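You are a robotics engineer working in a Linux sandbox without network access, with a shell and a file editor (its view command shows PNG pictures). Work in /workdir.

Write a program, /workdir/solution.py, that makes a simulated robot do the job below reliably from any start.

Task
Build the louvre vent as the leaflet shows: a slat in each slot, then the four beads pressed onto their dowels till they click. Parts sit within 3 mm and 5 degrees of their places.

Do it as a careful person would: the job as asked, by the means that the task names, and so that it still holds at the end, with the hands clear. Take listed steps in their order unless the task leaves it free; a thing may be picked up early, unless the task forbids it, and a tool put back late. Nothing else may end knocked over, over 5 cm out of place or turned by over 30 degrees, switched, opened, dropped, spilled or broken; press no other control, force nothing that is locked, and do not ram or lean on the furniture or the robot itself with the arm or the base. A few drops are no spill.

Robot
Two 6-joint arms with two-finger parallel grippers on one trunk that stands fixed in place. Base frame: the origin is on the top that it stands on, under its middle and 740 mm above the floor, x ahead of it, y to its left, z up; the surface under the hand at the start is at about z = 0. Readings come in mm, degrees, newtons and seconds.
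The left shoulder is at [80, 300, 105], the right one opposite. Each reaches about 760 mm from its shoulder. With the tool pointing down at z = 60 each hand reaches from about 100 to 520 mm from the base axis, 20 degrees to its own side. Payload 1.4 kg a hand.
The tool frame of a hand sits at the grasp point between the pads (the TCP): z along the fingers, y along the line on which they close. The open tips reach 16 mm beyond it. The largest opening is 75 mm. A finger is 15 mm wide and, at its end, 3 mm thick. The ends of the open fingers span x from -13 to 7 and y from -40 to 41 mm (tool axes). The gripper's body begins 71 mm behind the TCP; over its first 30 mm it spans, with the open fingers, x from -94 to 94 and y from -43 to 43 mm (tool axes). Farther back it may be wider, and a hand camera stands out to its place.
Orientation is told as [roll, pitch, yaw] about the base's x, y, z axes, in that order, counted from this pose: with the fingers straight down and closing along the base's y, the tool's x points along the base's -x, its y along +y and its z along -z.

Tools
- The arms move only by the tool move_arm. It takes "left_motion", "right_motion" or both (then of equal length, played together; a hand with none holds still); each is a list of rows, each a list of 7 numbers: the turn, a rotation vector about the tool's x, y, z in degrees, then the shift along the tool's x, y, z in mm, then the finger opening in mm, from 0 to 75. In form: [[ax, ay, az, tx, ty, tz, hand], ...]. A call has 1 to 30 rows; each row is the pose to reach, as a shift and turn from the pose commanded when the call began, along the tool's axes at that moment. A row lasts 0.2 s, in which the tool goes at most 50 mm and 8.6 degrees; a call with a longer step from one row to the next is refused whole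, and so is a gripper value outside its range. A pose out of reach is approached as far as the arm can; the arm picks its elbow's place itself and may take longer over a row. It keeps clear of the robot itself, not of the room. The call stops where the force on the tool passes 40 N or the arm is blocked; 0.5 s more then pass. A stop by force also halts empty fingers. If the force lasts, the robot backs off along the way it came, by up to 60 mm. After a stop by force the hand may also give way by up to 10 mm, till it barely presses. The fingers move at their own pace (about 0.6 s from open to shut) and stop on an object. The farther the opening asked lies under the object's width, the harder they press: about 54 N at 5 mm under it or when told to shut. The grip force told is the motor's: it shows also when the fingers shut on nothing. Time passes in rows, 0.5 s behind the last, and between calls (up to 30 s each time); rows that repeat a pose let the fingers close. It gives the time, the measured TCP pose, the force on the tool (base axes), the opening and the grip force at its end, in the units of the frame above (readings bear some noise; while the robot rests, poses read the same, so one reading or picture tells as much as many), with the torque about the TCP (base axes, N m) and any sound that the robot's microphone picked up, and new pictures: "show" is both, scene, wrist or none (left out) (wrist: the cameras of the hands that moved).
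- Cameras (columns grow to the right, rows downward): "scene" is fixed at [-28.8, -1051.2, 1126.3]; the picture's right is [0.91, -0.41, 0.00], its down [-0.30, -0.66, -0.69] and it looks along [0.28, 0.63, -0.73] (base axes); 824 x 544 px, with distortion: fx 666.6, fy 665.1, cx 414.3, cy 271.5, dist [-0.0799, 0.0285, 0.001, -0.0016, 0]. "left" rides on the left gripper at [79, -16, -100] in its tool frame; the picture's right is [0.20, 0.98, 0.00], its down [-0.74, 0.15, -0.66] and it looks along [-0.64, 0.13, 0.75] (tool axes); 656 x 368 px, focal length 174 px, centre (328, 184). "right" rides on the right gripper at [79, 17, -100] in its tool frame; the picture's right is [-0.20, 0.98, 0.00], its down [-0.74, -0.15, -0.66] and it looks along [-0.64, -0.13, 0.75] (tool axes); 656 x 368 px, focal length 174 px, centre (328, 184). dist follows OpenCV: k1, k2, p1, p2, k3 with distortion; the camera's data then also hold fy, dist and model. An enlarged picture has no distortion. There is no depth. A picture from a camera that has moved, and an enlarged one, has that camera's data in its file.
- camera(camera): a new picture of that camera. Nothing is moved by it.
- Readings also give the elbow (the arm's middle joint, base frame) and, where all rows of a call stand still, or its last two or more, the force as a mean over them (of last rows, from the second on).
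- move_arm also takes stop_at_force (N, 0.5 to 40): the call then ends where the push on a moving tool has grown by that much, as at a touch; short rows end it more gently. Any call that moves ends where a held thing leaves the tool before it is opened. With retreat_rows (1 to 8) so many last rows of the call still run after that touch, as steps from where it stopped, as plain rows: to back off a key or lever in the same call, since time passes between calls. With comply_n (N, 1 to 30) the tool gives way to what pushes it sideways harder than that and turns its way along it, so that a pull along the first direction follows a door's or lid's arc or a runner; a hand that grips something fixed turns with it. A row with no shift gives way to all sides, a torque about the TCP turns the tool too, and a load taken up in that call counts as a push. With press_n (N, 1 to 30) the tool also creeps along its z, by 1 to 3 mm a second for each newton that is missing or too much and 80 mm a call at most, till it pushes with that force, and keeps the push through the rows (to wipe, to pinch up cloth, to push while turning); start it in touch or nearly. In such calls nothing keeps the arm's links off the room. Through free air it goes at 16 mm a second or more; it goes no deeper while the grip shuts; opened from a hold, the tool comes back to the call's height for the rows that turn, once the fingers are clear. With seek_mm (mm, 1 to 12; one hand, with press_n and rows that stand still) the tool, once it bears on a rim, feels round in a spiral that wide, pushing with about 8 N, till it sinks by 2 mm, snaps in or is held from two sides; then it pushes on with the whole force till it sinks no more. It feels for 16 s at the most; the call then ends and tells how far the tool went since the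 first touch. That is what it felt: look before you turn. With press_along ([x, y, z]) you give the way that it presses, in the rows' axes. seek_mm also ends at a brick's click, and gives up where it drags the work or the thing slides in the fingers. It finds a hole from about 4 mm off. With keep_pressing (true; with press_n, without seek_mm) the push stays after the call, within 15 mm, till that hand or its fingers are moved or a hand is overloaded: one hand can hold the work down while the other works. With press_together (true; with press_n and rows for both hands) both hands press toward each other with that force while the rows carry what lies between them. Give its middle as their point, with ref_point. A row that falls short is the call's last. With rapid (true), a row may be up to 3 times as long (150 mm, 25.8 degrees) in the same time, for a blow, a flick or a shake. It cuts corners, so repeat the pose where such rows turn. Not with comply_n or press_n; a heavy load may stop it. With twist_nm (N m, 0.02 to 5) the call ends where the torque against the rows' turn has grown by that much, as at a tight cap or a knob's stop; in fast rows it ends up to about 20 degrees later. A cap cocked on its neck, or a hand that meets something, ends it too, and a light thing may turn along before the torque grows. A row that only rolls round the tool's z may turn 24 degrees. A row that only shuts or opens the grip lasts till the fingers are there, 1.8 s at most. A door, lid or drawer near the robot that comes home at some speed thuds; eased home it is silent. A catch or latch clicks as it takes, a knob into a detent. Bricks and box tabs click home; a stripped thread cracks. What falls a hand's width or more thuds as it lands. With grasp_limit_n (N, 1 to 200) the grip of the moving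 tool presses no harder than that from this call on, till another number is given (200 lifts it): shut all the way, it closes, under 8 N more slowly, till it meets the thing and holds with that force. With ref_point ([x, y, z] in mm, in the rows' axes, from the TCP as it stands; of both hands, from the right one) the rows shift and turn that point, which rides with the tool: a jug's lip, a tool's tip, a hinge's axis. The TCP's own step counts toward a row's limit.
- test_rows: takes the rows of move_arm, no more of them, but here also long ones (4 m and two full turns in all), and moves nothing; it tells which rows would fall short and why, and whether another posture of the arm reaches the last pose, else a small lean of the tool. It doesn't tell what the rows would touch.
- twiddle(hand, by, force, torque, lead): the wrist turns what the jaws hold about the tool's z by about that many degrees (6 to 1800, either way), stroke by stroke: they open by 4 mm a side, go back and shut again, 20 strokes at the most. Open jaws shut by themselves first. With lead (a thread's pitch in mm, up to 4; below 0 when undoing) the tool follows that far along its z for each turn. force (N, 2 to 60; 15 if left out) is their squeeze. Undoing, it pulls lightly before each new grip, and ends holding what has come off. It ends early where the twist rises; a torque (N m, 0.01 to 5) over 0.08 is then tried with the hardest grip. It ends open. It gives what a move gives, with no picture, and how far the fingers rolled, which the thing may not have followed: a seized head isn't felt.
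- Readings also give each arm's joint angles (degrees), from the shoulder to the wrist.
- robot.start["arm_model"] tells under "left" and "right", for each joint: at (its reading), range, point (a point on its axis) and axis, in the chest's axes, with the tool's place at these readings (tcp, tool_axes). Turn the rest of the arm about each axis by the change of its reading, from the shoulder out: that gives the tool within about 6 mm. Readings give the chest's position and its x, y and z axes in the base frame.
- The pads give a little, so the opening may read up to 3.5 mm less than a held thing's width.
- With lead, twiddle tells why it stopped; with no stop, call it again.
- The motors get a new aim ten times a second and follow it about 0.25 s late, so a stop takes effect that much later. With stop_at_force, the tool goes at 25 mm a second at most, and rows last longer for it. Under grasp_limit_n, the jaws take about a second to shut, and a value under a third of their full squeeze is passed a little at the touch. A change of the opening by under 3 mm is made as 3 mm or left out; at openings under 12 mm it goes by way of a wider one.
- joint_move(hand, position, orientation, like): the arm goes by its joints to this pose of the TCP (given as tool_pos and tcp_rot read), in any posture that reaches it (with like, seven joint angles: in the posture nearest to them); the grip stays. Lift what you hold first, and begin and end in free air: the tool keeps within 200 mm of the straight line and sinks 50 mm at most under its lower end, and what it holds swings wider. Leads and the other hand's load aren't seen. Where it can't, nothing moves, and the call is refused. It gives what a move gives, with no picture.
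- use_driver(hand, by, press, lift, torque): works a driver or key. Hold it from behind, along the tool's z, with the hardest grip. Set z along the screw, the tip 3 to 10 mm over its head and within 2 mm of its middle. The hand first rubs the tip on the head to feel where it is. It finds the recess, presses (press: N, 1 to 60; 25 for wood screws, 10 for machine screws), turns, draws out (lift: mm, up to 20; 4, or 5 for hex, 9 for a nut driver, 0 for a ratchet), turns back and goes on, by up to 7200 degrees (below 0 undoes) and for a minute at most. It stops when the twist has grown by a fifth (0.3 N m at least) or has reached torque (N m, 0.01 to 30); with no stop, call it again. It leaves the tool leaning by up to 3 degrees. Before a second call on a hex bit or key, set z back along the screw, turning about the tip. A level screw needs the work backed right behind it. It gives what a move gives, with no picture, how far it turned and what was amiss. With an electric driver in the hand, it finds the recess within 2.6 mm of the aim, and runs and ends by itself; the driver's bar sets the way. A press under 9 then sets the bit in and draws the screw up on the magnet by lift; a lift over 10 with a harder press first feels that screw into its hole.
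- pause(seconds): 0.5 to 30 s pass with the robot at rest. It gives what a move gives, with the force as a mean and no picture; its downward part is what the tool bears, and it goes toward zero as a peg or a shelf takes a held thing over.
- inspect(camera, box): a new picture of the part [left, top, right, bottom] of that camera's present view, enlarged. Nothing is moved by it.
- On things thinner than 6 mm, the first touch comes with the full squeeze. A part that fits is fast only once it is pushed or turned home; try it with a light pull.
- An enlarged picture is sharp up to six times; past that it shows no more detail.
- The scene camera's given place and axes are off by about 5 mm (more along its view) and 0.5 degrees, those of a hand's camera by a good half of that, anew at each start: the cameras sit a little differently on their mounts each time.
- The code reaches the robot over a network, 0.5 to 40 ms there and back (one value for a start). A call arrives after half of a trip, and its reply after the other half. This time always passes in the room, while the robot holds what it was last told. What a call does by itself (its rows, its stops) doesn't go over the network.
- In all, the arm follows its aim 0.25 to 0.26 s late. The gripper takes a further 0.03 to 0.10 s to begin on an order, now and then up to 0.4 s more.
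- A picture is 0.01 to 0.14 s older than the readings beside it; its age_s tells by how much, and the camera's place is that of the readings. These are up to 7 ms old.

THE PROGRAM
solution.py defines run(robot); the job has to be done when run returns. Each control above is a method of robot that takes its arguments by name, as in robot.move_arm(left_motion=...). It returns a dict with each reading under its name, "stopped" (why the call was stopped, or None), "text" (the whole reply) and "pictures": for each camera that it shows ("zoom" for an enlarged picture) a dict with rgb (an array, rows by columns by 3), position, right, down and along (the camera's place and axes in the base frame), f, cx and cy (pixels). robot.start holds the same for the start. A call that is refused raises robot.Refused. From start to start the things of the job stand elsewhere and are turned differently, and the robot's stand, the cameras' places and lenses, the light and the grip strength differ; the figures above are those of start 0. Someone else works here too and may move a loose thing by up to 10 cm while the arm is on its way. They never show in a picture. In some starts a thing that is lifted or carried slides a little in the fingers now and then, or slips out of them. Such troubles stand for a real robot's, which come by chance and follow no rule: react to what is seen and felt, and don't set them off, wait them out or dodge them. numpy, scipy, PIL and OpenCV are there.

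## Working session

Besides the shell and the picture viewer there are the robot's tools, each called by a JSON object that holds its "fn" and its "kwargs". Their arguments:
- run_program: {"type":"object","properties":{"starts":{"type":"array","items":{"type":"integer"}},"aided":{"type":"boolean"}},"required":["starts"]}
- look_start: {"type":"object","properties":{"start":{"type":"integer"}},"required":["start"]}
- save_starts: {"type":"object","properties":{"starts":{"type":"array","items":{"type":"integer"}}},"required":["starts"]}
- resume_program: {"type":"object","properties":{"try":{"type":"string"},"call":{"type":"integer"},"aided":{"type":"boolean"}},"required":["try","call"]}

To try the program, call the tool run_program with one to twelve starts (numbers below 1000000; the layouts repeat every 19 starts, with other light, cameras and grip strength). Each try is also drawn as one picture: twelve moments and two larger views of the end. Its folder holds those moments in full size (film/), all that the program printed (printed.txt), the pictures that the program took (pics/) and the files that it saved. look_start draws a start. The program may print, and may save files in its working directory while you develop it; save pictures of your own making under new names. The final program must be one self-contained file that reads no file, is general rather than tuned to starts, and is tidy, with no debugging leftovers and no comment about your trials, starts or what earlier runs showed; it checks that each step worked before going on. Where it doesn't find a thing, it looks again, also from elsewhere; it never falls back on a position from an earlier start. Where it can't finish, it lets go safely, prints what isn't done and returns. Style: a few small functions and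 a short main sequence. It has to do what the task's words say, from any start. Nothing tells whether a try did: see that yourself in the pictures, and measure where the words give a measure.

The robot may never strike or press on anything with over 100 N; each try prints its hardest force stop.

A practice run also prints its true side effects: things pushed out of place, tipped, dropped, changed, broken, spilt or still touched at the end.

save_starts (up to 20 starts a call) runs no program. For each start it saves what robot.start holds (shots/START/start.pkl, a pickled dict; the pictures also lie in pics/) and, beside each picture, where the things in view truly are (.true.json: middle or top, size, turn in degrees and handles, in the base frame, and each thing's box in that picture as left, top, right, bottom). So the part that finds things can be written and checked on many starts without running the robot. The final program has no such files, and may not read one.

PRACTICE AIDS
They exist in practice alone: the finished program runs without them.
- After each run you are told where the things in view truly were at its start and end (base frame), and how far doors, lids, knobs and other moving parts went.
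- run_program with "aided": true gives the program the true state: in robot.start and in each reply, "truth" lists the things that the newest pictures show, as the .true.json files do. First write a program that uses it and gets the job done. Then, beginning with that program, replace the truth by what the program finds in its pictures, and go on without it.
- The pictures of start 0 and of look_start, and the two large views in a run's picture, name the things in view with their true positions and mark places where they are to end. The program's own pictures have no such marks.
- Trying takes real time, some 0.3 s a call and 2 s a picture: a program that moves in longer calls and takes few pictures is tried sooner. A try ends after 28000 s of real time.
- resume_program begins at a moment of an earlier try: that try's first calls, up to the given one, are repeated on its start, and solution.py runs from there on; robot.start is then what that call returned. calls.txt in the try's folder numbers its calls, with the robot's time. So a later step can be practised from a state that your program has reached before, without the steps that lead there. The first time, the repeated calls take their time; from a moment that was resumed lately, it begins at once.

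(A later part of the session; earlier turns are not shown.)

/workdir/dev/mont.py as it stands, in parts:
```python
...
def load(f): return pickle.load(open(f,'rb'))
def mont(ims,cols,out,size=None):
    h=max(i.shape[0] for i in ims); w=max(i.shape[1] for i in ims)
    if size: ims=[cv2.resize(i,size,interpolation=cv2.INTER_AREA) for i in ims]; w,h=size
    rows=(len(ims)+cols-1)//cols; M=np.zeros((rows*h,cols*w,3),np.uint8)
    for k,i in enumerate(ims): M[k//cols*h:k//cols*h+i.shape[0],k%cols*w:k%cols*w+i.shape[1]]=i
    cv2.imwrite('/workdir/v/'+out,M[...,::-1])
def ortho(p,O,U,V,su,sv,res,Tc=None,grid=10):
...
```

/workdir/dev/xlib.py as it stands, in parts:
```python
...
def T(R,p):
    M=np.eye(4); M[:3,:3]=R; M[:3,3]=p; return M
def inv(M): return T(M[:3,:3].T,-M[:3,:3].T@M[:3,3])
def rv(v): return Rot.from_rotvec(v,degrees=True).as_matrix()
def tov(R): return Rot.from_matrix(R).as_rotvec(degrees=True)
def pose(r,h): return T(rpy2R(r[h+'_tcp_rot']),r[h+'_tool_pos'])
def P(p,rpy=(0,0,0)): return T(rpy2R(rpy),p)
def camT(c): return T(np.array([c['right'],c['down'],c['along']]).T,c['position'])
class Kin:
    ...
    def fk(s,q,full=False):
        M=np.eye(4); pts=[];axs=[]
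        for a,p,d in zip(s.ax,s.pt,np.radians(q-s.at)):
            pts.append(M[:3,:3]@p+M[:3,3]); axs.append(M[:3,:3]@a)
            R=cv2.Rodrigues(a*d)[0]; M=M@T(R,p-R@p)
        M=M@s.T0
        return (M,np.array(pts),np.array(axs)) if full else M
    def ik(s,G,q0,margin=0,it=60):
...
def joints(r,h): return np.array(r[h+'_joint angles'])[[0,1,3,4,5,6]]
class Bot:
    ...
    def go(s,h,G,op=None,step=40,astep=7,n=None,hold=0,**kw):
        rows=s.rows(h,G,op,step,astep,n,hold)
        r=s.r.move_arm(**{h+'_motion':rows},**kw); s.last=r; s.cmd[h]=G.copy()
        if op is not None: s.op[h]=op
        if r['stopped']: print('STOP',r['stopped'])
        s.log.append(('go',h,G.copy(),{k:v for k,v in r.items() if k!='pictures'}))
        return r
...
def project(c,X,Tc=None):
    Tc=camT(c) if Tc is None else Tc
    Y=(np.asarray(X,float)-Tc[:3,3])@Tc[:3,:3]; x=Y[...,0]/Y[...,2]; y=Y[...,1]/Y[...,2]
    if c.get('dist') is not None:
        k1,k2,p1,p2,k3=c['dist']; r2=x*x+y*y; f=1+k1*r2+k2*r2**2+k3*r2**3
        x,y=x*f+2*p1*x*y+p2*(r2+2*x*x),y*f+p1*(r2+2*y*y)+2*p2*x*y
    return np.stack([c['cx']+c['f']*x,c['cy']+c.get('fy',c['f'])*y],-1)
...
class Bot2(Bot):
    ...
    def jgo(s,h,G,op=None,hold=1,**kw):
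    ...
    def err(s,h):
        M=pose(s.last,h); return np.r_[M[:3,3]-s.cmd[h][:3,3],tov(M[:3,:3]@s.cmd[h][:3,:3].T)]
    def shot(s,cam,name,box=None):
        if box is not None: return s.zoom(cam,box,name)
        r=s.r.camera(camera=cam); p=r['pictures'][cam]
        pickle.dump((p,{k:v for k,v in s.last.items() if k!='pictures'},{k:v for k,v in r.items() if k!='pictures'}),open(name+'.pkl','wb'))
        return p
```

View /workdir/v/a.png

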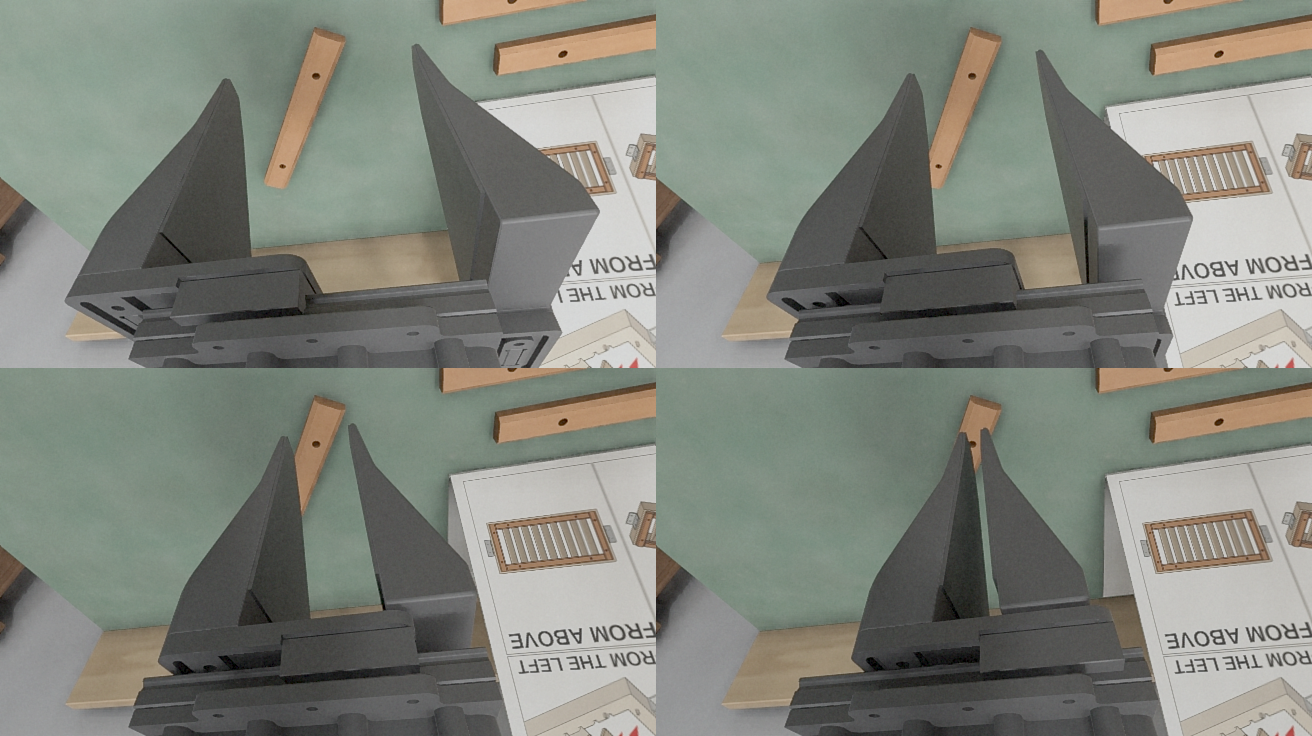

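```bash
cd /workdir; cat > solution.py <<'E'
import sys; sys.path.insert(0,'/workdir/dev')
from xlib import *
def run(robot):
    b=Bot2(robot); t0=time.time()
    sc=robot.start['pictures']['scene']; th=robot.start['truth']
    pickle.dump(robot.start,open('start.pkl','wb'))
    h='right'
    b.jgo('left',P([300,150,130],[0,-45,-90]),op=75)
    for k,(p,rpy,op) in enumerate([([270,-100,130],[0,0,0],6),([270,-100,130],[0,0,0],75),([300,-140,130],[0,0,90],75),([300,-140,130],[0,0,90],6),([300,-60,130],[0,0,-70],6)]):
        b.jgo(h,P(p,rpy),op=op,hold=4); b.shot('left','g%d'%k); b.shot('left','gz%d'%k,[164,40,492,224])
    b.jgo('left',P([200,520,140],[0,0,55]))
    b.jgo(h,P([300,-150,130],[0,0,20]),op=6)
    fx,fy=295,0
    k=0
    for p,rpy in [([fx,fy-150,110],[0,0,0]),([fx,fy-140,80],[35,0,0]),([fx,fy-20,75],[35,0,0]),([fx,fy+100,75],[35,-15,0]),([fx+20,fy-60,80],[10,-25,0]),([fx+60,fy-100,80],[0,0,80]),([fx-40,fy-30,80],[0,0,90]),([fx+30,fy-170,110],[0,0,45]),([fx+120,fy-100,100],[0,0,20]),([fx-40,fy-60,70],[0,-25,0]),([fx+20,fy+30,80],[0,-25,90])]:
        r=b.jgo(h,P(p,rpy),hold=2)
        if r is None: continue
        print(k,b.err(h),b.last['right_wrist_force'],joints(b.last,h),round(time.time()-t0))
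        b.shot(h,'w%d'%k); b.shot(h,'wz%d'%k,[164,0,492,184]); k+=1
    b.jgo(h,P([fx,fy-120,90],[35,0,0]),hold=2)
    log=[]
    for ax in range(6):
        base=b.cmd[h].copy()
        for d in (1,2,3,4,6,4,3,2,1,0,-1,-2,-4,0):
            G=base.copy()
            if ax<3: G[ax,3]+=d
            else: G[:3,:3]=rv(np.eye(3)[ax-3]*d*.4)@G[:3,:3]
            b.go(h,G); log.append((G,b.last))
    pickle.dump((log,b.log),open('log.pkl','wb'))
    print(time.time()-t0)
E
```

```text
(no output)
```

{"fn": "run_program", "kwargs": {"starts": [2], "aided": true}}

```text
start 2: the program ran to its end; ended at 124 s after 138 calls; force stops 0; side effects: none; picture: runs/006_start2/film.png
truly, at the start (base frame, mm): louvre slat middle [256.0, 434.0, 28.0], turned -101.0 degrees; louvre slat middle [248.0, 393.0, 28.0], turned -101.0 degrees; louvre slat middle [240.0, 351.0, 28.0], turned -101.0 degrees; louvre slat middle [232.0, 310.0, 28.0], turned -101.0 degrees; louvre slat middle [224.0, 269.0, 28.0], turned -101.0 degrees; louvre slat middle [302.0, -302.0, 28.0], turned -126.0 degrees; louvre slat middle [278.0, -335.0, 28.0], turned -126.0 degrees; louvre slat middle [253.0, -369.0, 28.0], turned -126.0 degrees; louvre slat middle [228.0, -403.0, 28.0], turned -126.0 degrees; long bead middle [431.0, -56.0, 6.0], turned -90.0 degrees; short bead middle [389.0, 539.0, 6.0], turned -72.0 degrees; long bead middle [478.0, -14.0, 6.0], turned -88.0 degrees; short bead middle [515.0, -343.0, 6.0], turned 61.0 degrees; slat holder middle [265.0, -352.0, 11.0], turned -126.0 degrees; slat holder middle [240.0, 351.0, 11.0], turned -101.0 degrees; leaflet middle [618.0, -1.0, 133.0], turned -89.0 degrees
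truly, at the end (base frame, mm): louvre slat middle [256.0, 434.0, 28.0], turned -101.0 degrees; louvre slat middle [248.0, 393.0, 28.0], turned -101.0 degrees; louvre slat middle [240.0, 351.0, 28.0], turned -101.0 degrees; louvre slat middle [232.0, 310.0, 28.0], turned -101.0 degrees; louvre slat middle [224.0, 269.0, 28.0], turned -101.0 degrees; louvre slat middle [302.0, -302.0, 28.0], turned -126.0 degrees; louvre slat middle [278.0, -335.0, 28.0], turned -126.0 degrees; louvre slat middle [253.0, -369.0, 28.0], turned -126.0 degrees; louvre slat middle [228.0, -403.0, 28.0], turned -126.0 degrees; long bead middle [431.0, -56.0, 6.0], turned -90.0 degrees; short bead middle [389.0, 539.0, 6.0], turned -72.0 degrees; long bead middle [478.0, -14.0, 6.0], turned -88.0 degrees; short bead middle [515.0, -343.0, 6.0], turned 61.0 degrees; slat holder middle [240.0, 351.0, 11.0], turned -101.0 degrees; slat holder middle [265.0, -352.0, 11.0], turned -126.0 degrees; leaflet middle [618.0, -1.0, 133.0], turned -89.0 degrees
0 [-0.1  0.  -0.7 -0.1  0.3  0.5] [4.2, 2.9, 1.6] [28.3 10.1 97.2 73.  89.9 27.8] 27
1 [-0.09 -1.62 -1.92 -0.91  0.4  -0.4 ] [4.7, 1.3, 1.2] [ 13.1   3.6 118.6  49.2  56.8  16.1] 30
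2 [-3.1 -0.2 -0.3  0.1  0.2  0.6] [-2.2, -0.3, -0.1] [ 33.6  10.7 112.6  35.8  61.1  38.5] 32
3 [-3.1  -0.6  -0.7  -0.29  0.4   0.52] [0.9, 0.4, 1.7] [ 51.7  18.8 102.8  22.5  78.7  50.2] 34
4 [-0.8   4.91  0.3   0.73  0.2  -0.16] [2.9, 3.7, 0.7] [ 43.5   2.8 113.6  38.1  98.7  39.7] 37
5 [ 1.22 -0.09  0.   -0.07 -0.39 -0.6 ] [-4.2, -3.2, -0.4] [ 38.7  26.3  82.4  71.1  90.3 -40.7] 40
6 [-1.7 -0.3 -1.  -0.5  0.2  0.2] [1.8, 2.9, 1.0] [ 58.4  22.4  88.3  69.9  90.1 -31.8] 43
7 [-0.7  -0.5  -2.2  -0.35 -0.07  0.6 ] [-1.9, -1.5, -1.7] [ 28.8  14.3  92.4  73.5  90.3 -16.8] 46
8 [ 3.5   0.7  -0.4   0.12 -0.91  0.3 ] [-7.5, -4.1, -3.5] [28.5 43.8 49.6 85.8 90.3  8.2] 48
9 [-3.   -1.6  -1.3  -0.28  1.    0.48] [1.5, 3.1, 0.7] [ 55.5   1.5 115.7  48.6 109.6  52.4] 51
10 [ 2.3  -0.3   0.2  -0.1  -0.36 -0.57] [-4.8, -4.8, -1.4] [ 49.5  21.9  88.9  49.4  74.6 -37.3] 54
105.95167756080627
```

```bash
cd /workdir/dev; python3 -c "
from xlib import *; from mont import *
ps=[load(f'../runs/006_start2/{n}.pkl')[0] for n in ['g0','gz0','g2','gz2','gz3','gz4']]
ims=[(255*(p['rgb']/255.)**.6).astype('u1') for p in ps]
mont(ims,2,'a.png')
"
```

```text
(no output)
```

View /workdir/v/a.png

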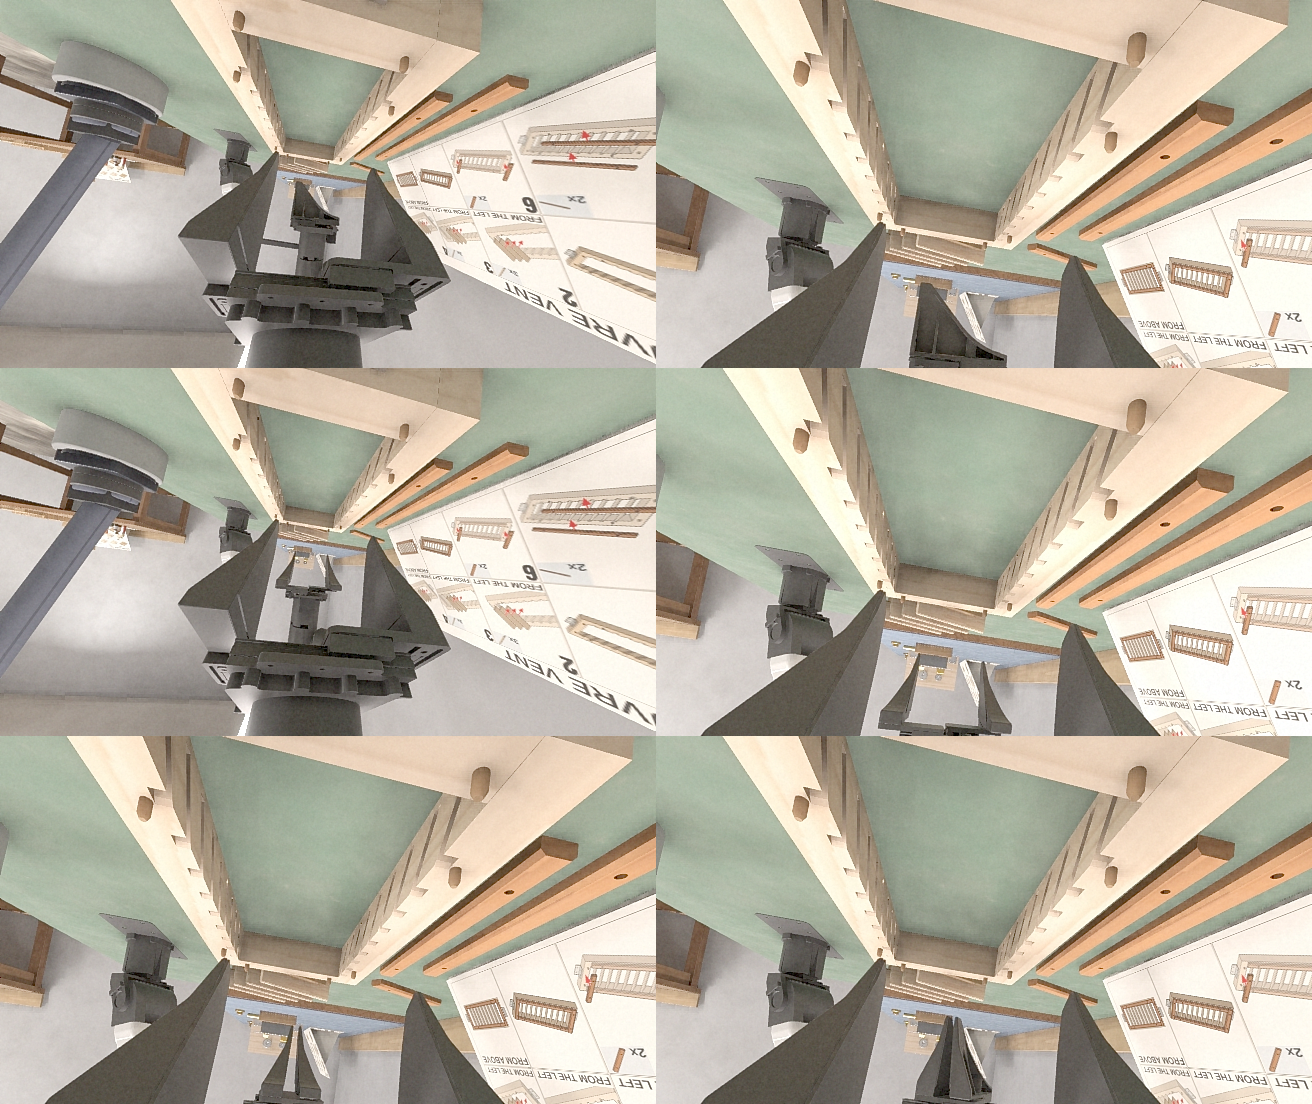

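```bash
cd /workdir/dev; python3 -c "
from xlib import *; from mont import *
ims=[]
for n,ax in (('g0',0),('gz0',0),('g2',1),('gz3',1)):
    p,r,_=load(f'../runs/006_start2/{n}.pkl'); M=pose(r,'right')
    p['rgb']=(255*(p['rgb']/255.)**.5).astype('u1')
    big=n[1]!='z'
    ims.append(ortho(p,M[:3,3],M[:3,ax],M[:3,2],(-130,130) if big else (-104,52) if ax==0 else (-78,78),(-230,30) if big else (-116,40),.4 if big else .24,grid=20 if big else 10))
mont(ims,2,'a.png')
"
```

```text
(no output)
```

View /workdir/v/a.png

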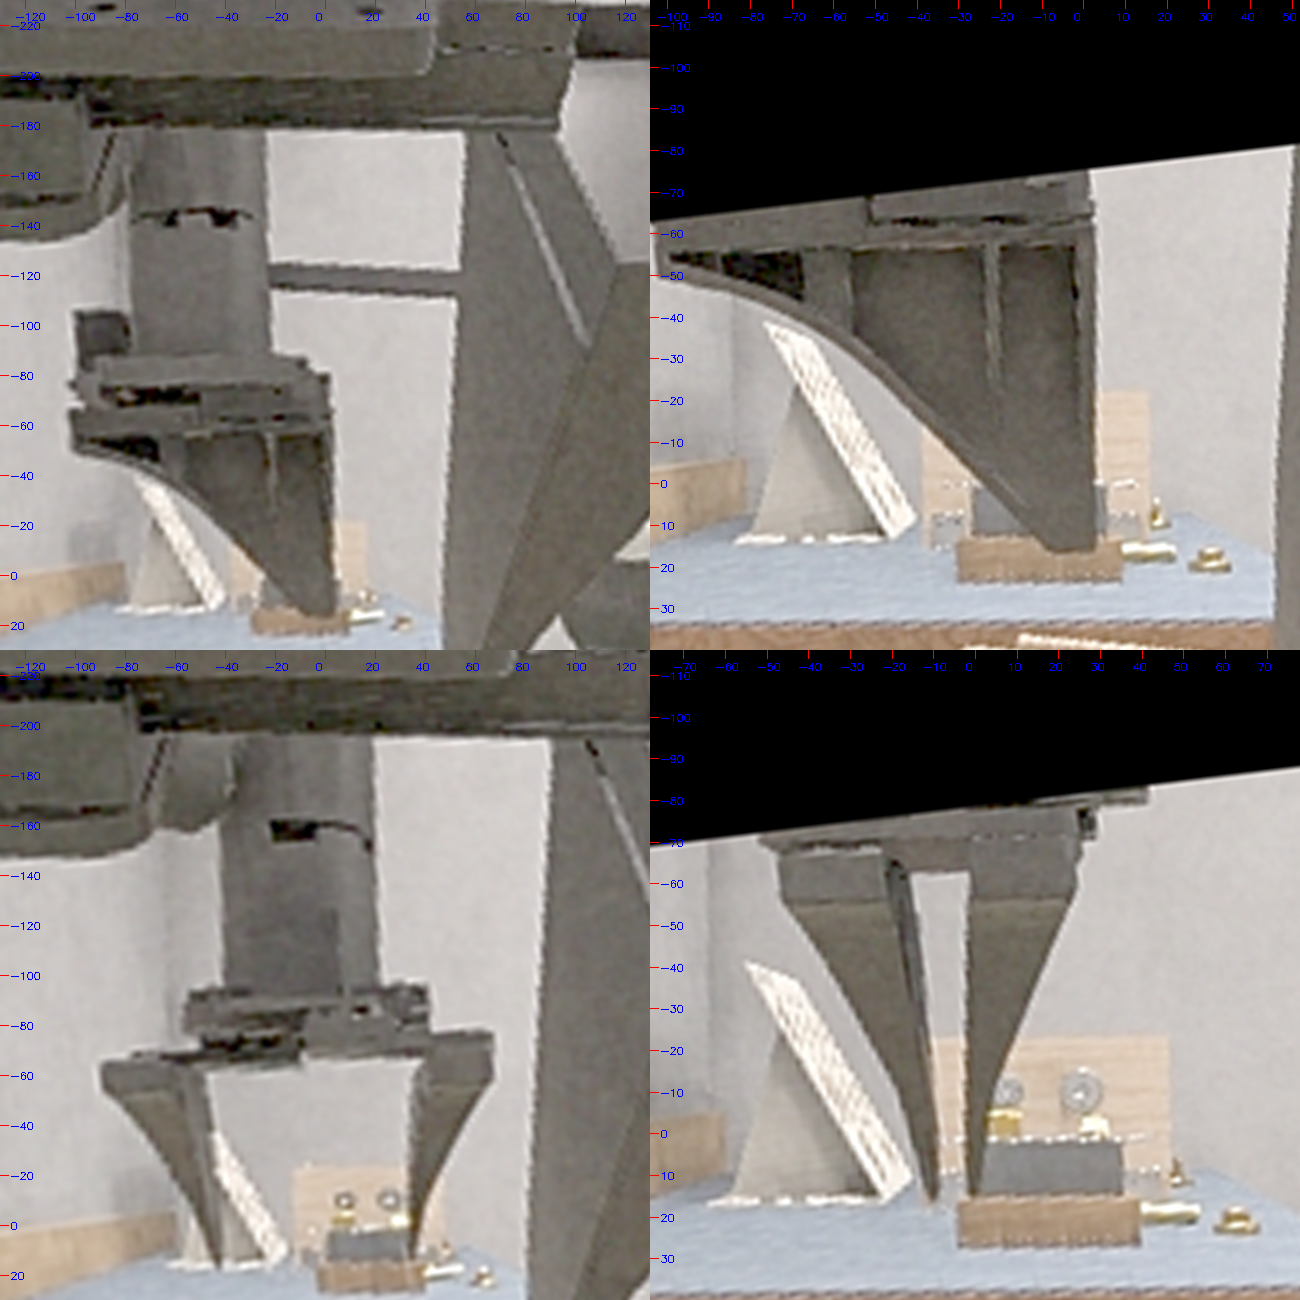

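```bash
cd /workdir/dev; python3 -c "
from xlib import *; from mont import *
ims=[load(f'../runs/006_start2/{n}.pkl')[0]['rgb'] for n in ['w1','wz1','w4','wz4','w5','wz5']]
mont(ims,2,'a.png')
"
```

```text
(no output)
```

View /workdir/v/a.png

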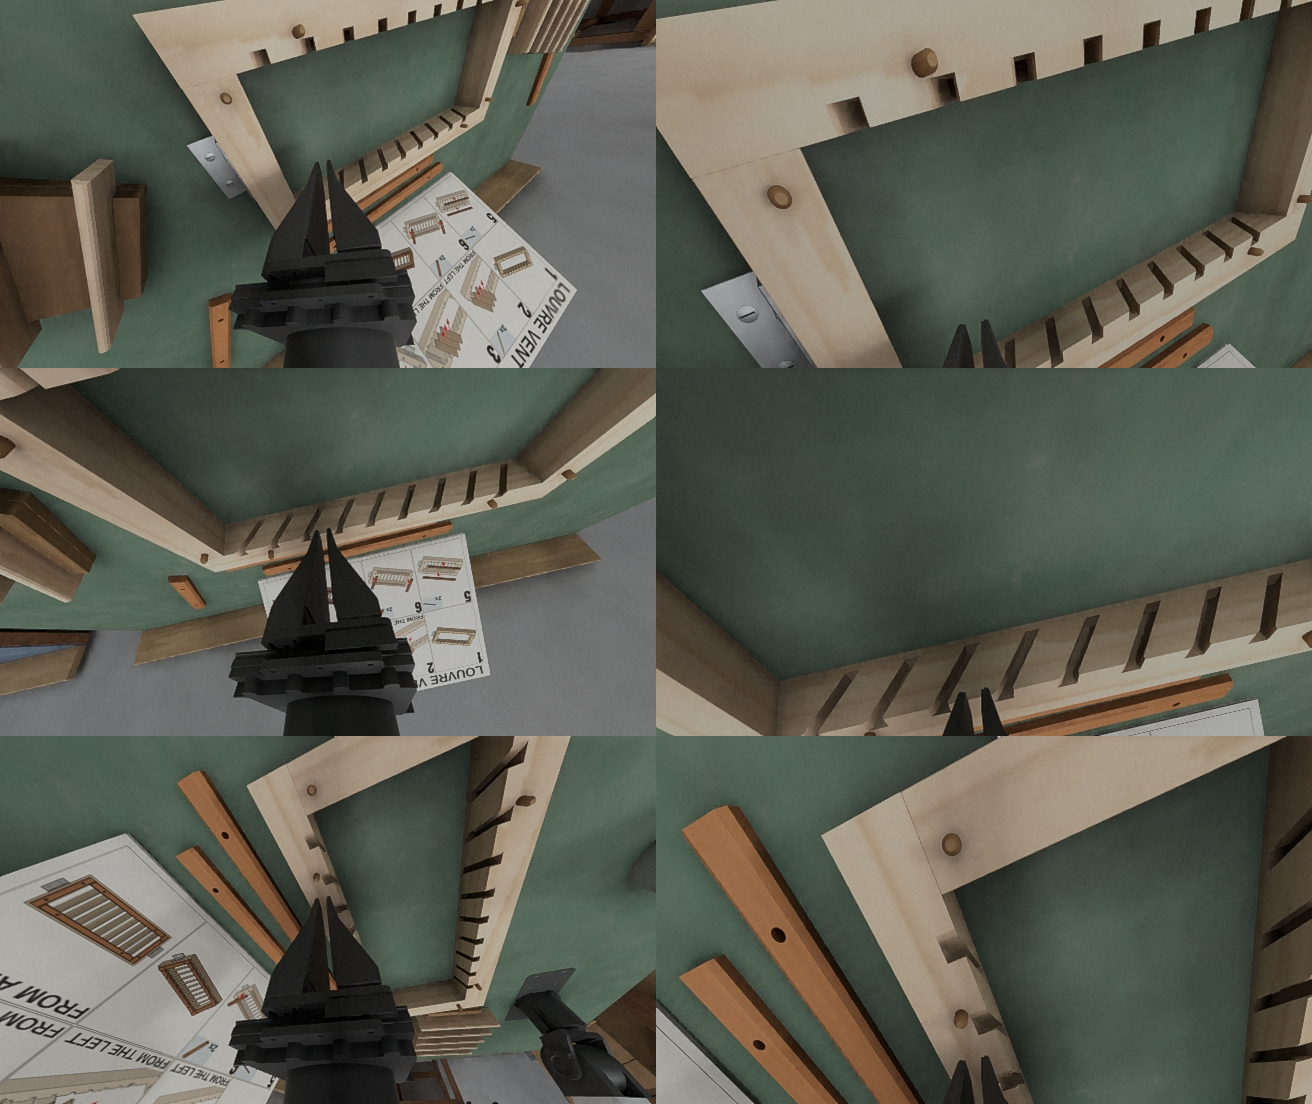

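```bash
cd /workdir/dev; cat > bundle.py <<'E'
from xlib import *; from mont import *
from scipy.optimize import least_squares
from scipy.sparse import lil_matrix
TH=dict(ox=97,oy=199,ix=66,iy=168,H=40,sx=74.5,y0=-148.5,pitch=34.5,m1=5.5,m2=4.5,w=4.25,ang=35,zb=5,dlx=78,dly=121,dsx=56,dsy=178.5,r=3,dh=7)
def model(t,eye):
    E=[]  # A,B,out,face1,face2,wY,wC,tag
    X,Y,Z=np.eye(3); H=t['H']
    def add(a,b,out,f1,f2,wy,wc,tag): E.append((np.array(a,float),np.array(b,float),np.array(out,float),np.array(f1,float),np.array(f2,float),wy,wc,tag))
    ox,oy,ix,iy,sx=t['ox'],t['oy'],t['ix'],t['iy'],t['sx']; ta=np.tan(np.radians(t['ang']))
    ys=t['y0']+t['pitch']*np.arange(9)
    for s in(-1,1):
        add([s*ox,-oy,H],[s*ox,oy,H],s*X,Z,Z,1,1,'top'); add([-ox,s*oy,H],[-38,s*oy,H],s*Y,Z,Z,1,1,'top');add([ox,s*oy,H],[38,s*oy,H],s*Y,Z,Z,1,1,'top')
        add([-ix,s*iy,H],[ix,s*iy,H],-s*Y,Z,Z,1,1,'top')
        add([s*ox,-oy,0],[s*ox,oy,0],-Z,s*X,s*X,0,3,'bot'); add([s*ix,-iy,0],[s*ix,iy,0],-Z,-s*X,-s*X,0,3,'bot'); add([-ix,s*iy,0],[ix,s*iy,0],-Z,-s*Y,-s*Y,0,3,'bot')
        for a,b in zip(np.r_[-iy,ys+t['m2']],np.r_[ys-t['m1'],iy]): add([s*ix,a,H],[s*ix,b,H],-s*X,Z,Z,1,1,'top')
        for y in ys:
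            add([s*sx,y-t['m1'],H],[s*sx,y+t['m2'],H],-s*X,Z,Z,1,0,'sx')
            add([s*ix,y-t['m1'],H],[s*sx,y-t['m1'],H],Y,Z,Z,1,0,'m1'); add([s*ix,y+t['m2'],H],[s*sx,y+t['m2'],H],-Y,Z,Z,1,0,'m2')
            for k in(-1,1): add([s*ix,y+k*t['w']+5*ta,H-5],[s*ix,y+k*t['w']+31*ta,H-31],-k*Y,-s*X,-s*X,1,0,'wall')
            yb=y+(H-t['zb'])*ta; add([s*ix,yb-3,t['zb']],[s*ix,yb+3,t['zb']],Z,-s*X,-s*X,1,0,'zb')
        for k in(-1,1):
            for c in([s*t['dlx'],k*t['dly']],[k*t['dsx'],s*t['dsy']]):
                c=np.r_[c,H]; v=(eye-c)*[1,1,0]; v/=np.linalg.norm(v); n=np.cross(Z,v)
                for m in(-1,1): add(c+m*n*t['r']+Z*.5,c+m*n*t['r']+Z*t['dh'],-m*n,v,v,1,0,'dowel')
                for a in (-50,-17,17,50):
                    u=rv([0,0,a])@v; w=np.cross(Z,u); add(c+u*t['r']-w*.6,c+u*t['r']+w*.6,-u,Z,Z,1,0,'dbase')
    return E
def solids(t):
    ox,oy,ix,iy,H=t['ox'],t['oy'],t['ix'],t['iy'],t['H']
    return [([-ox,-oy,0],[-ix,oy,H]),([ix,-oy,0],[ox,oy,H]),([-ox,-oy,0],[ox,-iy,H]),([-ox,iy,0],[ox,oy,H])]
def hidden(X,eye,boxes,shrink=.4):
    d=eye-X; d=np.where(abs(d)<1e-9,1e-9,d); h=np.zeros(len(X),bool)
    for lo,hi in boxes:
        a=(np.array(lo)+shrink-X)/d; b=(np.array(hi)-shrink-X)/d
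        h|=np.maximum(np.minimum(a,b).max(1),0)<np.minimum(np.maximum(a,b).min(1),1)
    return h
def feat(p):
    f=p['rgb'].astype('f4'); return np.dstack([f.mean(2),f[...,0]-f[...,1]])
def samples(t,p,Tc,gap=5):
    E=model(t,Tc[:3,3]); idx=[];ts=[]
    for i,e in enumerate(E):
        L=np.linalg.norm(e[1]-e[0]); n=int(max(1,min(L/1.5,L/gap+2))); m=min(.3,1.2/L)
        idx+=[i]*n; ts+=list(m+(1-2*m)*(np.arange(n)+.5)/n)
    idx=np.array(idx);ts=np.array(ts)
    A,B,O,F1=[np.array([e[k] for e in E])[idx] for k in range(4)]; W=np.array([e[5:7] for e in E])[idx]
    X=A+(B-A)*ts[:,None]; eye=Tc[:3,3]; v=eye-X; v/=np.linalg.norm(v,axis=1)[:,None]
    ok=((F1*v).sum(1)>.2)&(((X-eye)@Tc[:3,2])>15)&~hidden(X,eye,solids(t))
    u=project(p,X,Tc); h,w=p['rgb'].shape[:2]; ok&=(u[:,0]>4)&(u[:,0]<w-4)&(u[:,1]>4)&(u[:,1]<h-4)
    D=(B-A)/np.linalg.norm(B-A,axis=1)[:,None]
    return idx[ok],ts[ok],X[ok],D[ok],O[ok],W[ok],[E[i][7] for i in idx[ok]]
def normals(p,Tc,X,D,O):
    u=project(p,X,Tc); tg=project(p,X+D*.1,Tc)-u; tg/=np.linalg.norm(tg,axis=1)[:,None]
    n=np.c_[-tg[:,1],tg[:,0]]; n*=np.sign(((project(p,X+O*.1,Tc)-u)*n).sum(1))[:,None]; return u,tg,n
def measure(F,u,tg,n,W,R):
    s=np.arange(-R-1.5,R+1.6,.5)
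    pr=0
    for k in(-1,0,1):
        m=(u[:,None]+n[:,None]*s[None,:,None]+k*tg[:,None]-.5).astype('f4'); pr=pr+cv2.remap(F,m[...,0],m[...,1],cv2.INTER_LINEAR,borderMode=cv2.BORDER_REPLICATE)/3
    g=-((pr[:,4:]-pr[:,:-4])*W[:,None]).sum(2); s=s[2:-2]; lum=pr[:,2:-2,0]
    pk=(g[:,1:-1]>=g[:,2:])&(g[:,1:-1]>g[:,:-2]); sc=np.where(pk,np.minimum(g[:,1:-1]/(lum[:,1:-1]+20),.35),0)*np.exp(-.5*(s[1:-1]/R)**2)
    j=sc.argmax(1)+1; i=np.arange(len(u)); a,b,c=g[i,j-1],g[i,j],g[i,j+1]
    off=s[j]+.25*(a-c)/np.minimum(a-2*b+c,-1e-6)
    return off,sc.max(1)
def upd(Tc,x): return Tc@T(rv(x[:3]),x[3:])
def refine(t,p,Tc,Rs=(14,10,6,4,3,2),dark=True):
    F=feat(p)
    for R in Rs:
        idx,ts,X,D,O,W,tag=samples(t,p,Tc); u,tg,n=normals(p,Tc,X,D,O); off,sc=measure(F,u,tg,n,W,R)
        ok=sc>.05; q=u+n*off[:,None]
        f=lambda x:((project(p,X[ok],upd(Tc,x))-q[ok])*n[ok]).sum(1)
        r=least_squares(f,np.zeros(6),loss='cauchy',f_scale=R/6,max_nfev=12); Tc=upd(Tc,r.x)
    res=f(np.zeros(6))
    return Tc,dict(idx=idx[ok],ts=ts[ok],q=q[ok],n=n[ok],res=res,tag=np.array(tag)[ok],N=len(X))
def coarse(t,p,Tc,span=7):
    F=cv2.GaussianBlur(feat(p),(0,0),2.5*max(1,p['f']/250)); gx=cv2.Sobel(F,cv2.CV_32F,1,0)/(F[...,:1]+20); gy=cv2.Sobel(F,cv2.CV_32F,0,1)/(F[...,:1]+20)
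    idx,ts,X,D,O,W,tag=samples(t,p,Tc,10); u,tg,n=normals(p,Tc,X,D,O); out=[]
    h,w=F.shape[:2]
    for a in np.arange(-span,span+.1,.7):
      for b in np.arange(-span,span+.1,.7):
        for c in(-4,-2,0,2,4):
            v=project(p,X,upd(Tc,[a,b,c,0,0,0])).astype(int); x=np.clip(v[:,0],0,w-1);y=np.clip(v[:,1],0,h-1)
            out.append((np.clip(-((gx[y,x]*n[:,:1]+gy[y,x]*n[:,1:])*W).sum(1),-.1,.5).mean(),a,b,c))
    out.sort(reverse=True); return upd(Tc,[*out[0][1:],0,0,0])
def draw(t,p,Tc,k=2):
    im=cv2.resize(p['rgb'],None,fx=k,fy=k,interpolation=cv2.INTER_CUBIC)
    for u in project(p,samples(t,p,Tc,2)[2],Tc): cv2.circle(im,(int(u[0]*k),int(u[1]*k)),1,(255,0,255),-1)
    return im
if __name__=='__main__':
    Fr=T(np.eye(3),[295,0,0]); V=[]
    for k in range(11):
        p,r,_=load(f'../runs/006_start2/w{k}.pkl'); T0=inv(Fr)@camT(p); Tc,m=refine(TH,p,coarse(TH,p,T0))
        He=inv(pose(r,'right'))@camT(p); Tt=Fr@Tc@inv(He); M=pose(r,'right')
        print(k,m['N'],(abs(m['res'])<.7).sum(),np.median(abs(m['res'])).round(2),'tcp err',Tt[:3,3]-M[:3,3],tov(Tt[:3,:3]@M[:3,:3].T),'tool',tov(M[:3,:3].T@Tt[:3,:3]))
        V.append([[p,load(f'../runs/006_start2/wz{k}.pkl')[0]],Tc])
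    pickle.dump(V,open('V.pkl','wb'))
    mont([draw(TH,v[0][0],v[1],1) for v in V[:6]],2,'a.png')
E
time python3 bundle.py
```

```text
0 648 544 0.3 tcp err [ 7.66 -1.31  4.59] [-2.35  1.94  1.26] tool [ 2.34  1.95 -1.25]
1 770 604 0.23 tcp err [ 7.28 -2.51  2.44] [-1.8   1.86  1.03] tool [1.82 2.1  0.19]
2 824 601 0.23 tcp err [ 9.21 -2.97 -1.66] [-2.85  1.    0.74] tool [ 2.84  1.27 -0.01]
3 637 465 0.24 tcp err [10.49 -3.69 -9.5 ] [-3.61 -0.08  0.66] tool [ 3.33  0.85 -1.29]
4 640 510 0.26 tcp err [ 8.03 -3.35 -3.96] [-3.4   1.4   0.62] tool [ 2.84  1.72 -1.71]
5 871 601 0.22 tcp err [10.61 -7.47  3.93] [-3.2   1.15  1.06] tool [-0.54  3.35 -1.08]
6 802 520 0.24 tcp err [12.46 -9.64  1.48] [-3.93  0.2   1.13] tool [-0.2   3.93 -1.12]
7 904 791 0.18 tcp err [ 8.34 -5.97  5.31] [-2.57  1.57  0.95] tool [ 0.68  2.93 -0.97]
8 293 260 0.16 tcp err [10.24 -2.18  3.76] [-2.43  2.09  1.1 ] tool [ 1.53  2.8  -1.13]
9 874 717 0.26 tcp err [ 8.54 -4.69 -3.67] [-3.69  0.5   0.97] tool [ 2.97  0.52 -2.39]
10 709 566 0.21 tcp err [11.4  -9.81 -5.11] [-3.99  0.31  0.81] tool [-0.6   3.98 -0.65]
real	0m2.947s
user	0m2.940s
sys	0m0.124s
```

```bash
cd /workdir/dev; cat > bundle2.py <<'E'
from bundle import *
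V=load('V.pkl'); t=dict(TH); keys=[k for k in t if k not in('dh','oy')]
for it,R in enumerate((4,3,2,2)):
    obs=[]
    for j,(ps,Tc) in enumerate(V):
        for p in ps:
            _,m=refine(t,p,Tc,Rs=(R*(1 if p is ps[0] else 1.5),)); obs.append((j,p,m))
    def f(x,tags=False):
        tt=dict(t); tt.update(zip(keys,x[:len(keys)])); out=[]; cache={}
        for j,p,m in obs:
            Tc=upd(V[j][1],x[len(keys)+6*j:][:6])
            if j not in cache:
                E=model(tt,V[j][1][:3,3]); cache[j]=np.array([e[0] for e in E]),np.array([e[1] for e in E])
            A,B=cache[j]; X=A[m['idx']]+(B-A)[m['idx']]*m['ts'][:,None]
            out.append(((project(p,X,Tc)-m['q'])*m['n']).sum(1)-x[-1]*(m['tag']!='bot'))
        return np.concatenate(out)
    x0=np.r_[[t[k] for k in keys],np.zeros(6*len(V)),0]
    S=lil_matrix((sum(len(m['idx']) for _,_,m in obs),len(x0)),dtype=int); a=0
    for j,p,m in obs:
        n=len(m['idx']); S[a:a+n,:len(keys)]=1; S[a:a+n,-1]=1; S[a:a+n,len(keys)+6*j:len(keys)+6*j+6]=1; a+=n
    r=least_squares(f,x0,loss='cauchy',f_scale=.35,jac_sparsity=S,max_nfev=12,x_scale='jac',diff_step=None)
    res=f(r.x); t.update(zip(keys,r.x[:len(keys)]))
    for j in range(len(V)): V[j][1]=upd(V[j][1],r.x[len(keys)+6*j:][:6])
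    print({k:round(float(v),2) for k,v in t.items()},'bias',r.x[-1].round(3),np.median(abs(res)).round(3))
tags=np.concatenate([m['tag'] for _,_,m in obs])
for g in set(tags): print(g,(tags==g).sum(),np.median(res[tags==g]).round(2),np.median(abs(res[tags==g])).round(2))
pickle.dump((t,V),open('V2.pkl','wb'))
E
time python3 bundle2.py
```

```text
{'ox': 96.91, 'oy': 199.0, 'ix': 66.06, 'iy': 167.77, 'H': 40.15, 'sx': 74.27, 'y0': -148.71, 'pitch': 34.5, 'm1': 4.77, 'm2': 4.81, 'w': 4.03, 'ang': 34.38, 'zb': 4.89, 'dlx': 77.92, 'dly': 121.33, 'dsx': 55.83, 'dsy': 180.21, 'r': 2.95, 'dh': 7.0} bias -0.05 0.202
{'ox': 96.88, 'oy': 199.0, 'ix': 66.05, 'iy': 167.66, 'H': 40.24, 'sx': 74.24, 'y0': -148.84, 'pitch': 34.5, 'm1': 4.57, 'm2': 4.86, 'w': 4.03, 'ang': 34.32, 'zb': 5.02, 'dlx': 77.88, 'dly': 121.5, 'dsx': 55.88, 'dsy': 179.96, 'r': 2.97, 'dh': 7.0} bias -0.053 0.193
{'ox': 96.86, 'oy': 199.0, 'ix': 66.05, 'iy': 167.59, 'H': 40.3, 'sx': 74.23, 'y0': -148.99, 'pitch': 34.5, 'm1': 4.6, 'm2': 4.92, 'w': 4.04, 'ang': 34.34, 'zb': 5.02, 'dlx': 77.87, 'dly': 121.59, 'dsx': 55.89, 'dsy': 179.9, 'r': 2.98, 'dh': 7.0} bias -0.065 0.178
{'ox': 96.84, 'oy': 199.0, 'ix': 66.05, 'iy': 167.58, 'H': 40.34, 'sx': 74.23, 'y0': -149.09, 'pitch': 34.5, 'm1': 4.61, 'm2': 4.98, 'w': 4.05, 'ang': 34.38, 'zb': 5.05, 'dlx': 77.87, 'dly': 121.63, 'dsx': 55.9, 'dsy': 179.89, 'r': 2.99, 'dh': 7.0} bias -0.076 0.173
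dowel 393 0.04 0.21
top 3809 0.01 0.15
m2 654 -0.01 0.18
sx 628 0.01 0.14
wall 2201 -0.02 0.14
bot 1657 -0.06 0.23
dbase 314 -0.31 0.34
m1 605 0.08 0.62
zb 415 -0.0 0.15
real	0m25.303s
user	0m29.867s
sys	0m0.128s
```

```bash
cd /workdir/dev; python3 -c "
from xlib import *; from mont import *
a=load('../runs/004_start2/f01.pkl')[0]['rgb'][20:320,520:820]
b=load('../runs/004_start9/f01.pkl')[0]['rgb'][60:360,50:350]
c=load('../runs/004_start9/f00.pkl')[0]['rgb'][0:300,500:800]
d=load('../runs/006_start2/gz0.pkl')[0]['rgb'][60:260,430:630]
e=load('../runs/006_start2/w1.pkl')[0]['rgb'][140:240,50:150]
f=load('../runs/004_start9/f11.pkl')[0]['rgb'][50:200,470:620]
mont([cv2.resize(i,(520,520),interpolation=cv2.INTER_CUBIC) for i in (a,b,c,d,e,f)],3,'a.png')
"
```

```text
(no output)
```

View /workdir/v/a.png

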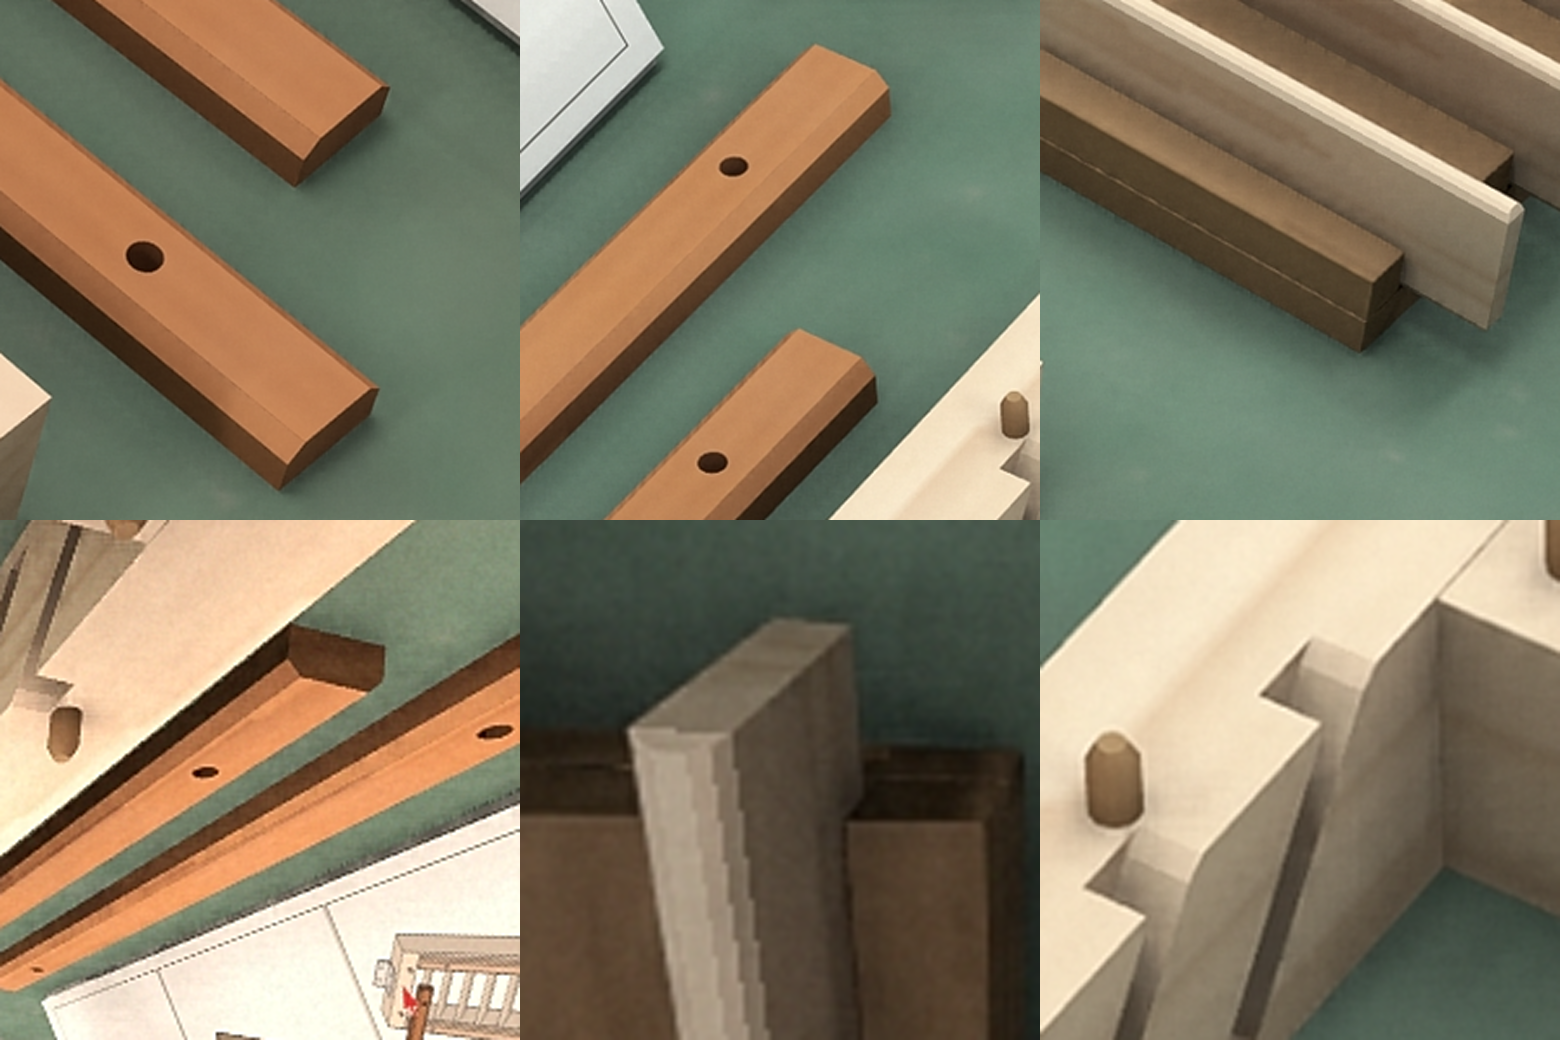

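```bash
cd /workdir/dev; cat > fric.py <<'E'
from xlib import *; from mont import *
log,bl=load('../runs/006_start2/log.pkl'); st=load('../runs/006_start2/start.pkl'); K=Kin(st,'right')
C=[];M=[]
for G,r in log:
    q=joints(r,'right'); C.append(K.ik(G,q)[0]); M.append(K.ik(pose(r,'right'),q)[0])
C=np.array(C);M=np.array(M)
print('pose-vs-joint reading',np.abs(M-np.array([joints(r,'right') for G,r in log])).max(0))
im=np.full((900,1300,3),255,'u1')
for j in range(6):
    for A,col in((C,(0,0,255)),(M,(255,0,0))):
        pts=np.c_[10+np.arange(len(A))*15,75+150*j-(A[:,j]-np.median(C[:,j]))*45].astype(np.int32)
        cv2.polylines(im,[pts],False,col,1,cv2.LINE_AA)
        for p in pts: cv2.circle(im,tuple(map(int,p)),2,col,-1)
cv2.imwrite('../v/a.png',im[...,::-1])
print('dev min',(M-C).min(0),'max',(M-C).max(0))
for k,h,G,r in bl:
    if k=='jgo' and h=='right': q=joints(r,h); print(q,K.ik(pose(r,h),q)[0]-K.ik(G,q)[0], np.linalg.norm(K.fk(q)[:3,3]-pose(r,h)[:3,3]).round(1))
E
python3 fric.py
```

```text
pose-vs-joint reading [0.1  0.11 0.14 0.24 0.1  0.12]
dev min [-0.34 -0.36 -0.51 -0.74 -0.92 -0.76] max [0.32 0.55 0.42 0.78 1.   0.9 ]
[37.8 11.4 90.8 78.  89.4 37.5] [-0.45  0.32 -0.4   0.31 -0.54 -0.65] 0.7
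[37.8 11.5 90.5 78.  89.5 37.6] [-0.39  0.32 -0.58  0.26 -0.5  -0.59] 0.5
[ 40.3   9.6  93.2  77.5  89.7 -49.1] [-0.07  0.28 -0.19  0.21 -0.26  0.53] 0.1
[ 40.4   9.6  93.   77.5  89.8 -49.2] [ 0.04  0.23 -0.29  0.14 -0.21  0.54] 0.4
[ 37.9  11.1  91.1  77.6  89.7 107.3] [ 0.04 -0.02 -0.06 -0.11 -0.26 -0.56] 0.6
[30.3 12.1 90.3 77.9 89.9 11. ] [-0.05  0.27 -0.05  0.07 -0.06  0.65] 0.4
[28.3 10.1 97.2 73.  89.9 27.8] [ 0.04  0.32 -0.16  0.16 -0.05 -0.46] 0.2
[ 13.1   3.6 118.6  49.2  56.8  16.1] [ 0.04  0.21 -0.07  0.25  0.84  0.37] 0.4
[ 33.6  10.7 112.6  35.8  61.1  38.5] [ 0.16 -0.17  0.32  0.15 -0.34 -0.39] 0.7
[ 51.7  18.8 102.8  22.5  78.7  50.2] [ 0.16 -0.02 -0.    0.54 -0.32 -0.22] 0.4
[ 43.5   2.8 113.6  38.1  98.7  39.7] [ 0.42  0.32 -0.31 -0.24 -0.35  0.82] 0.3
[ 38.7  26.3  82.4  71.1  90.3 -40.7] [-0.04  0.02 -0.03 -0.25  0.3   0.56] 0.7
[ 58.4  22.4  88.3  69.9  90.1 -31.8] [ 0.26  0.26 -0.04  0.31  0.09  0.06] 0.3
[ 28.8  14.3  92.4  73.5  90.3 -16.8] [ 0.23 -0.1   0.66 -0.46  0.35 -0.37] 0.3
[28.5 43.8 49.6 85.8 90.3  8.2] [ 0.01 -0.05  0.03 -0.85  0.32 -0.29] 0.6
[ 55.5   1.5 115.7  48.6 109.6  52.4] [-0.1   0.02  0.12  0.51 -0.79 -0.42] 0.5
[ 49.5  21.9  88.9  49.4  74.6 -37.3] [-0.1   0.07 -0.12 -0.19  0.48  0.34] 0.3
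[ 16.8   3.4 116.8  48.8  57.4  19.7] [-0.08  0.25  0.09  0.13  0.71 -0.62] 0.2
```

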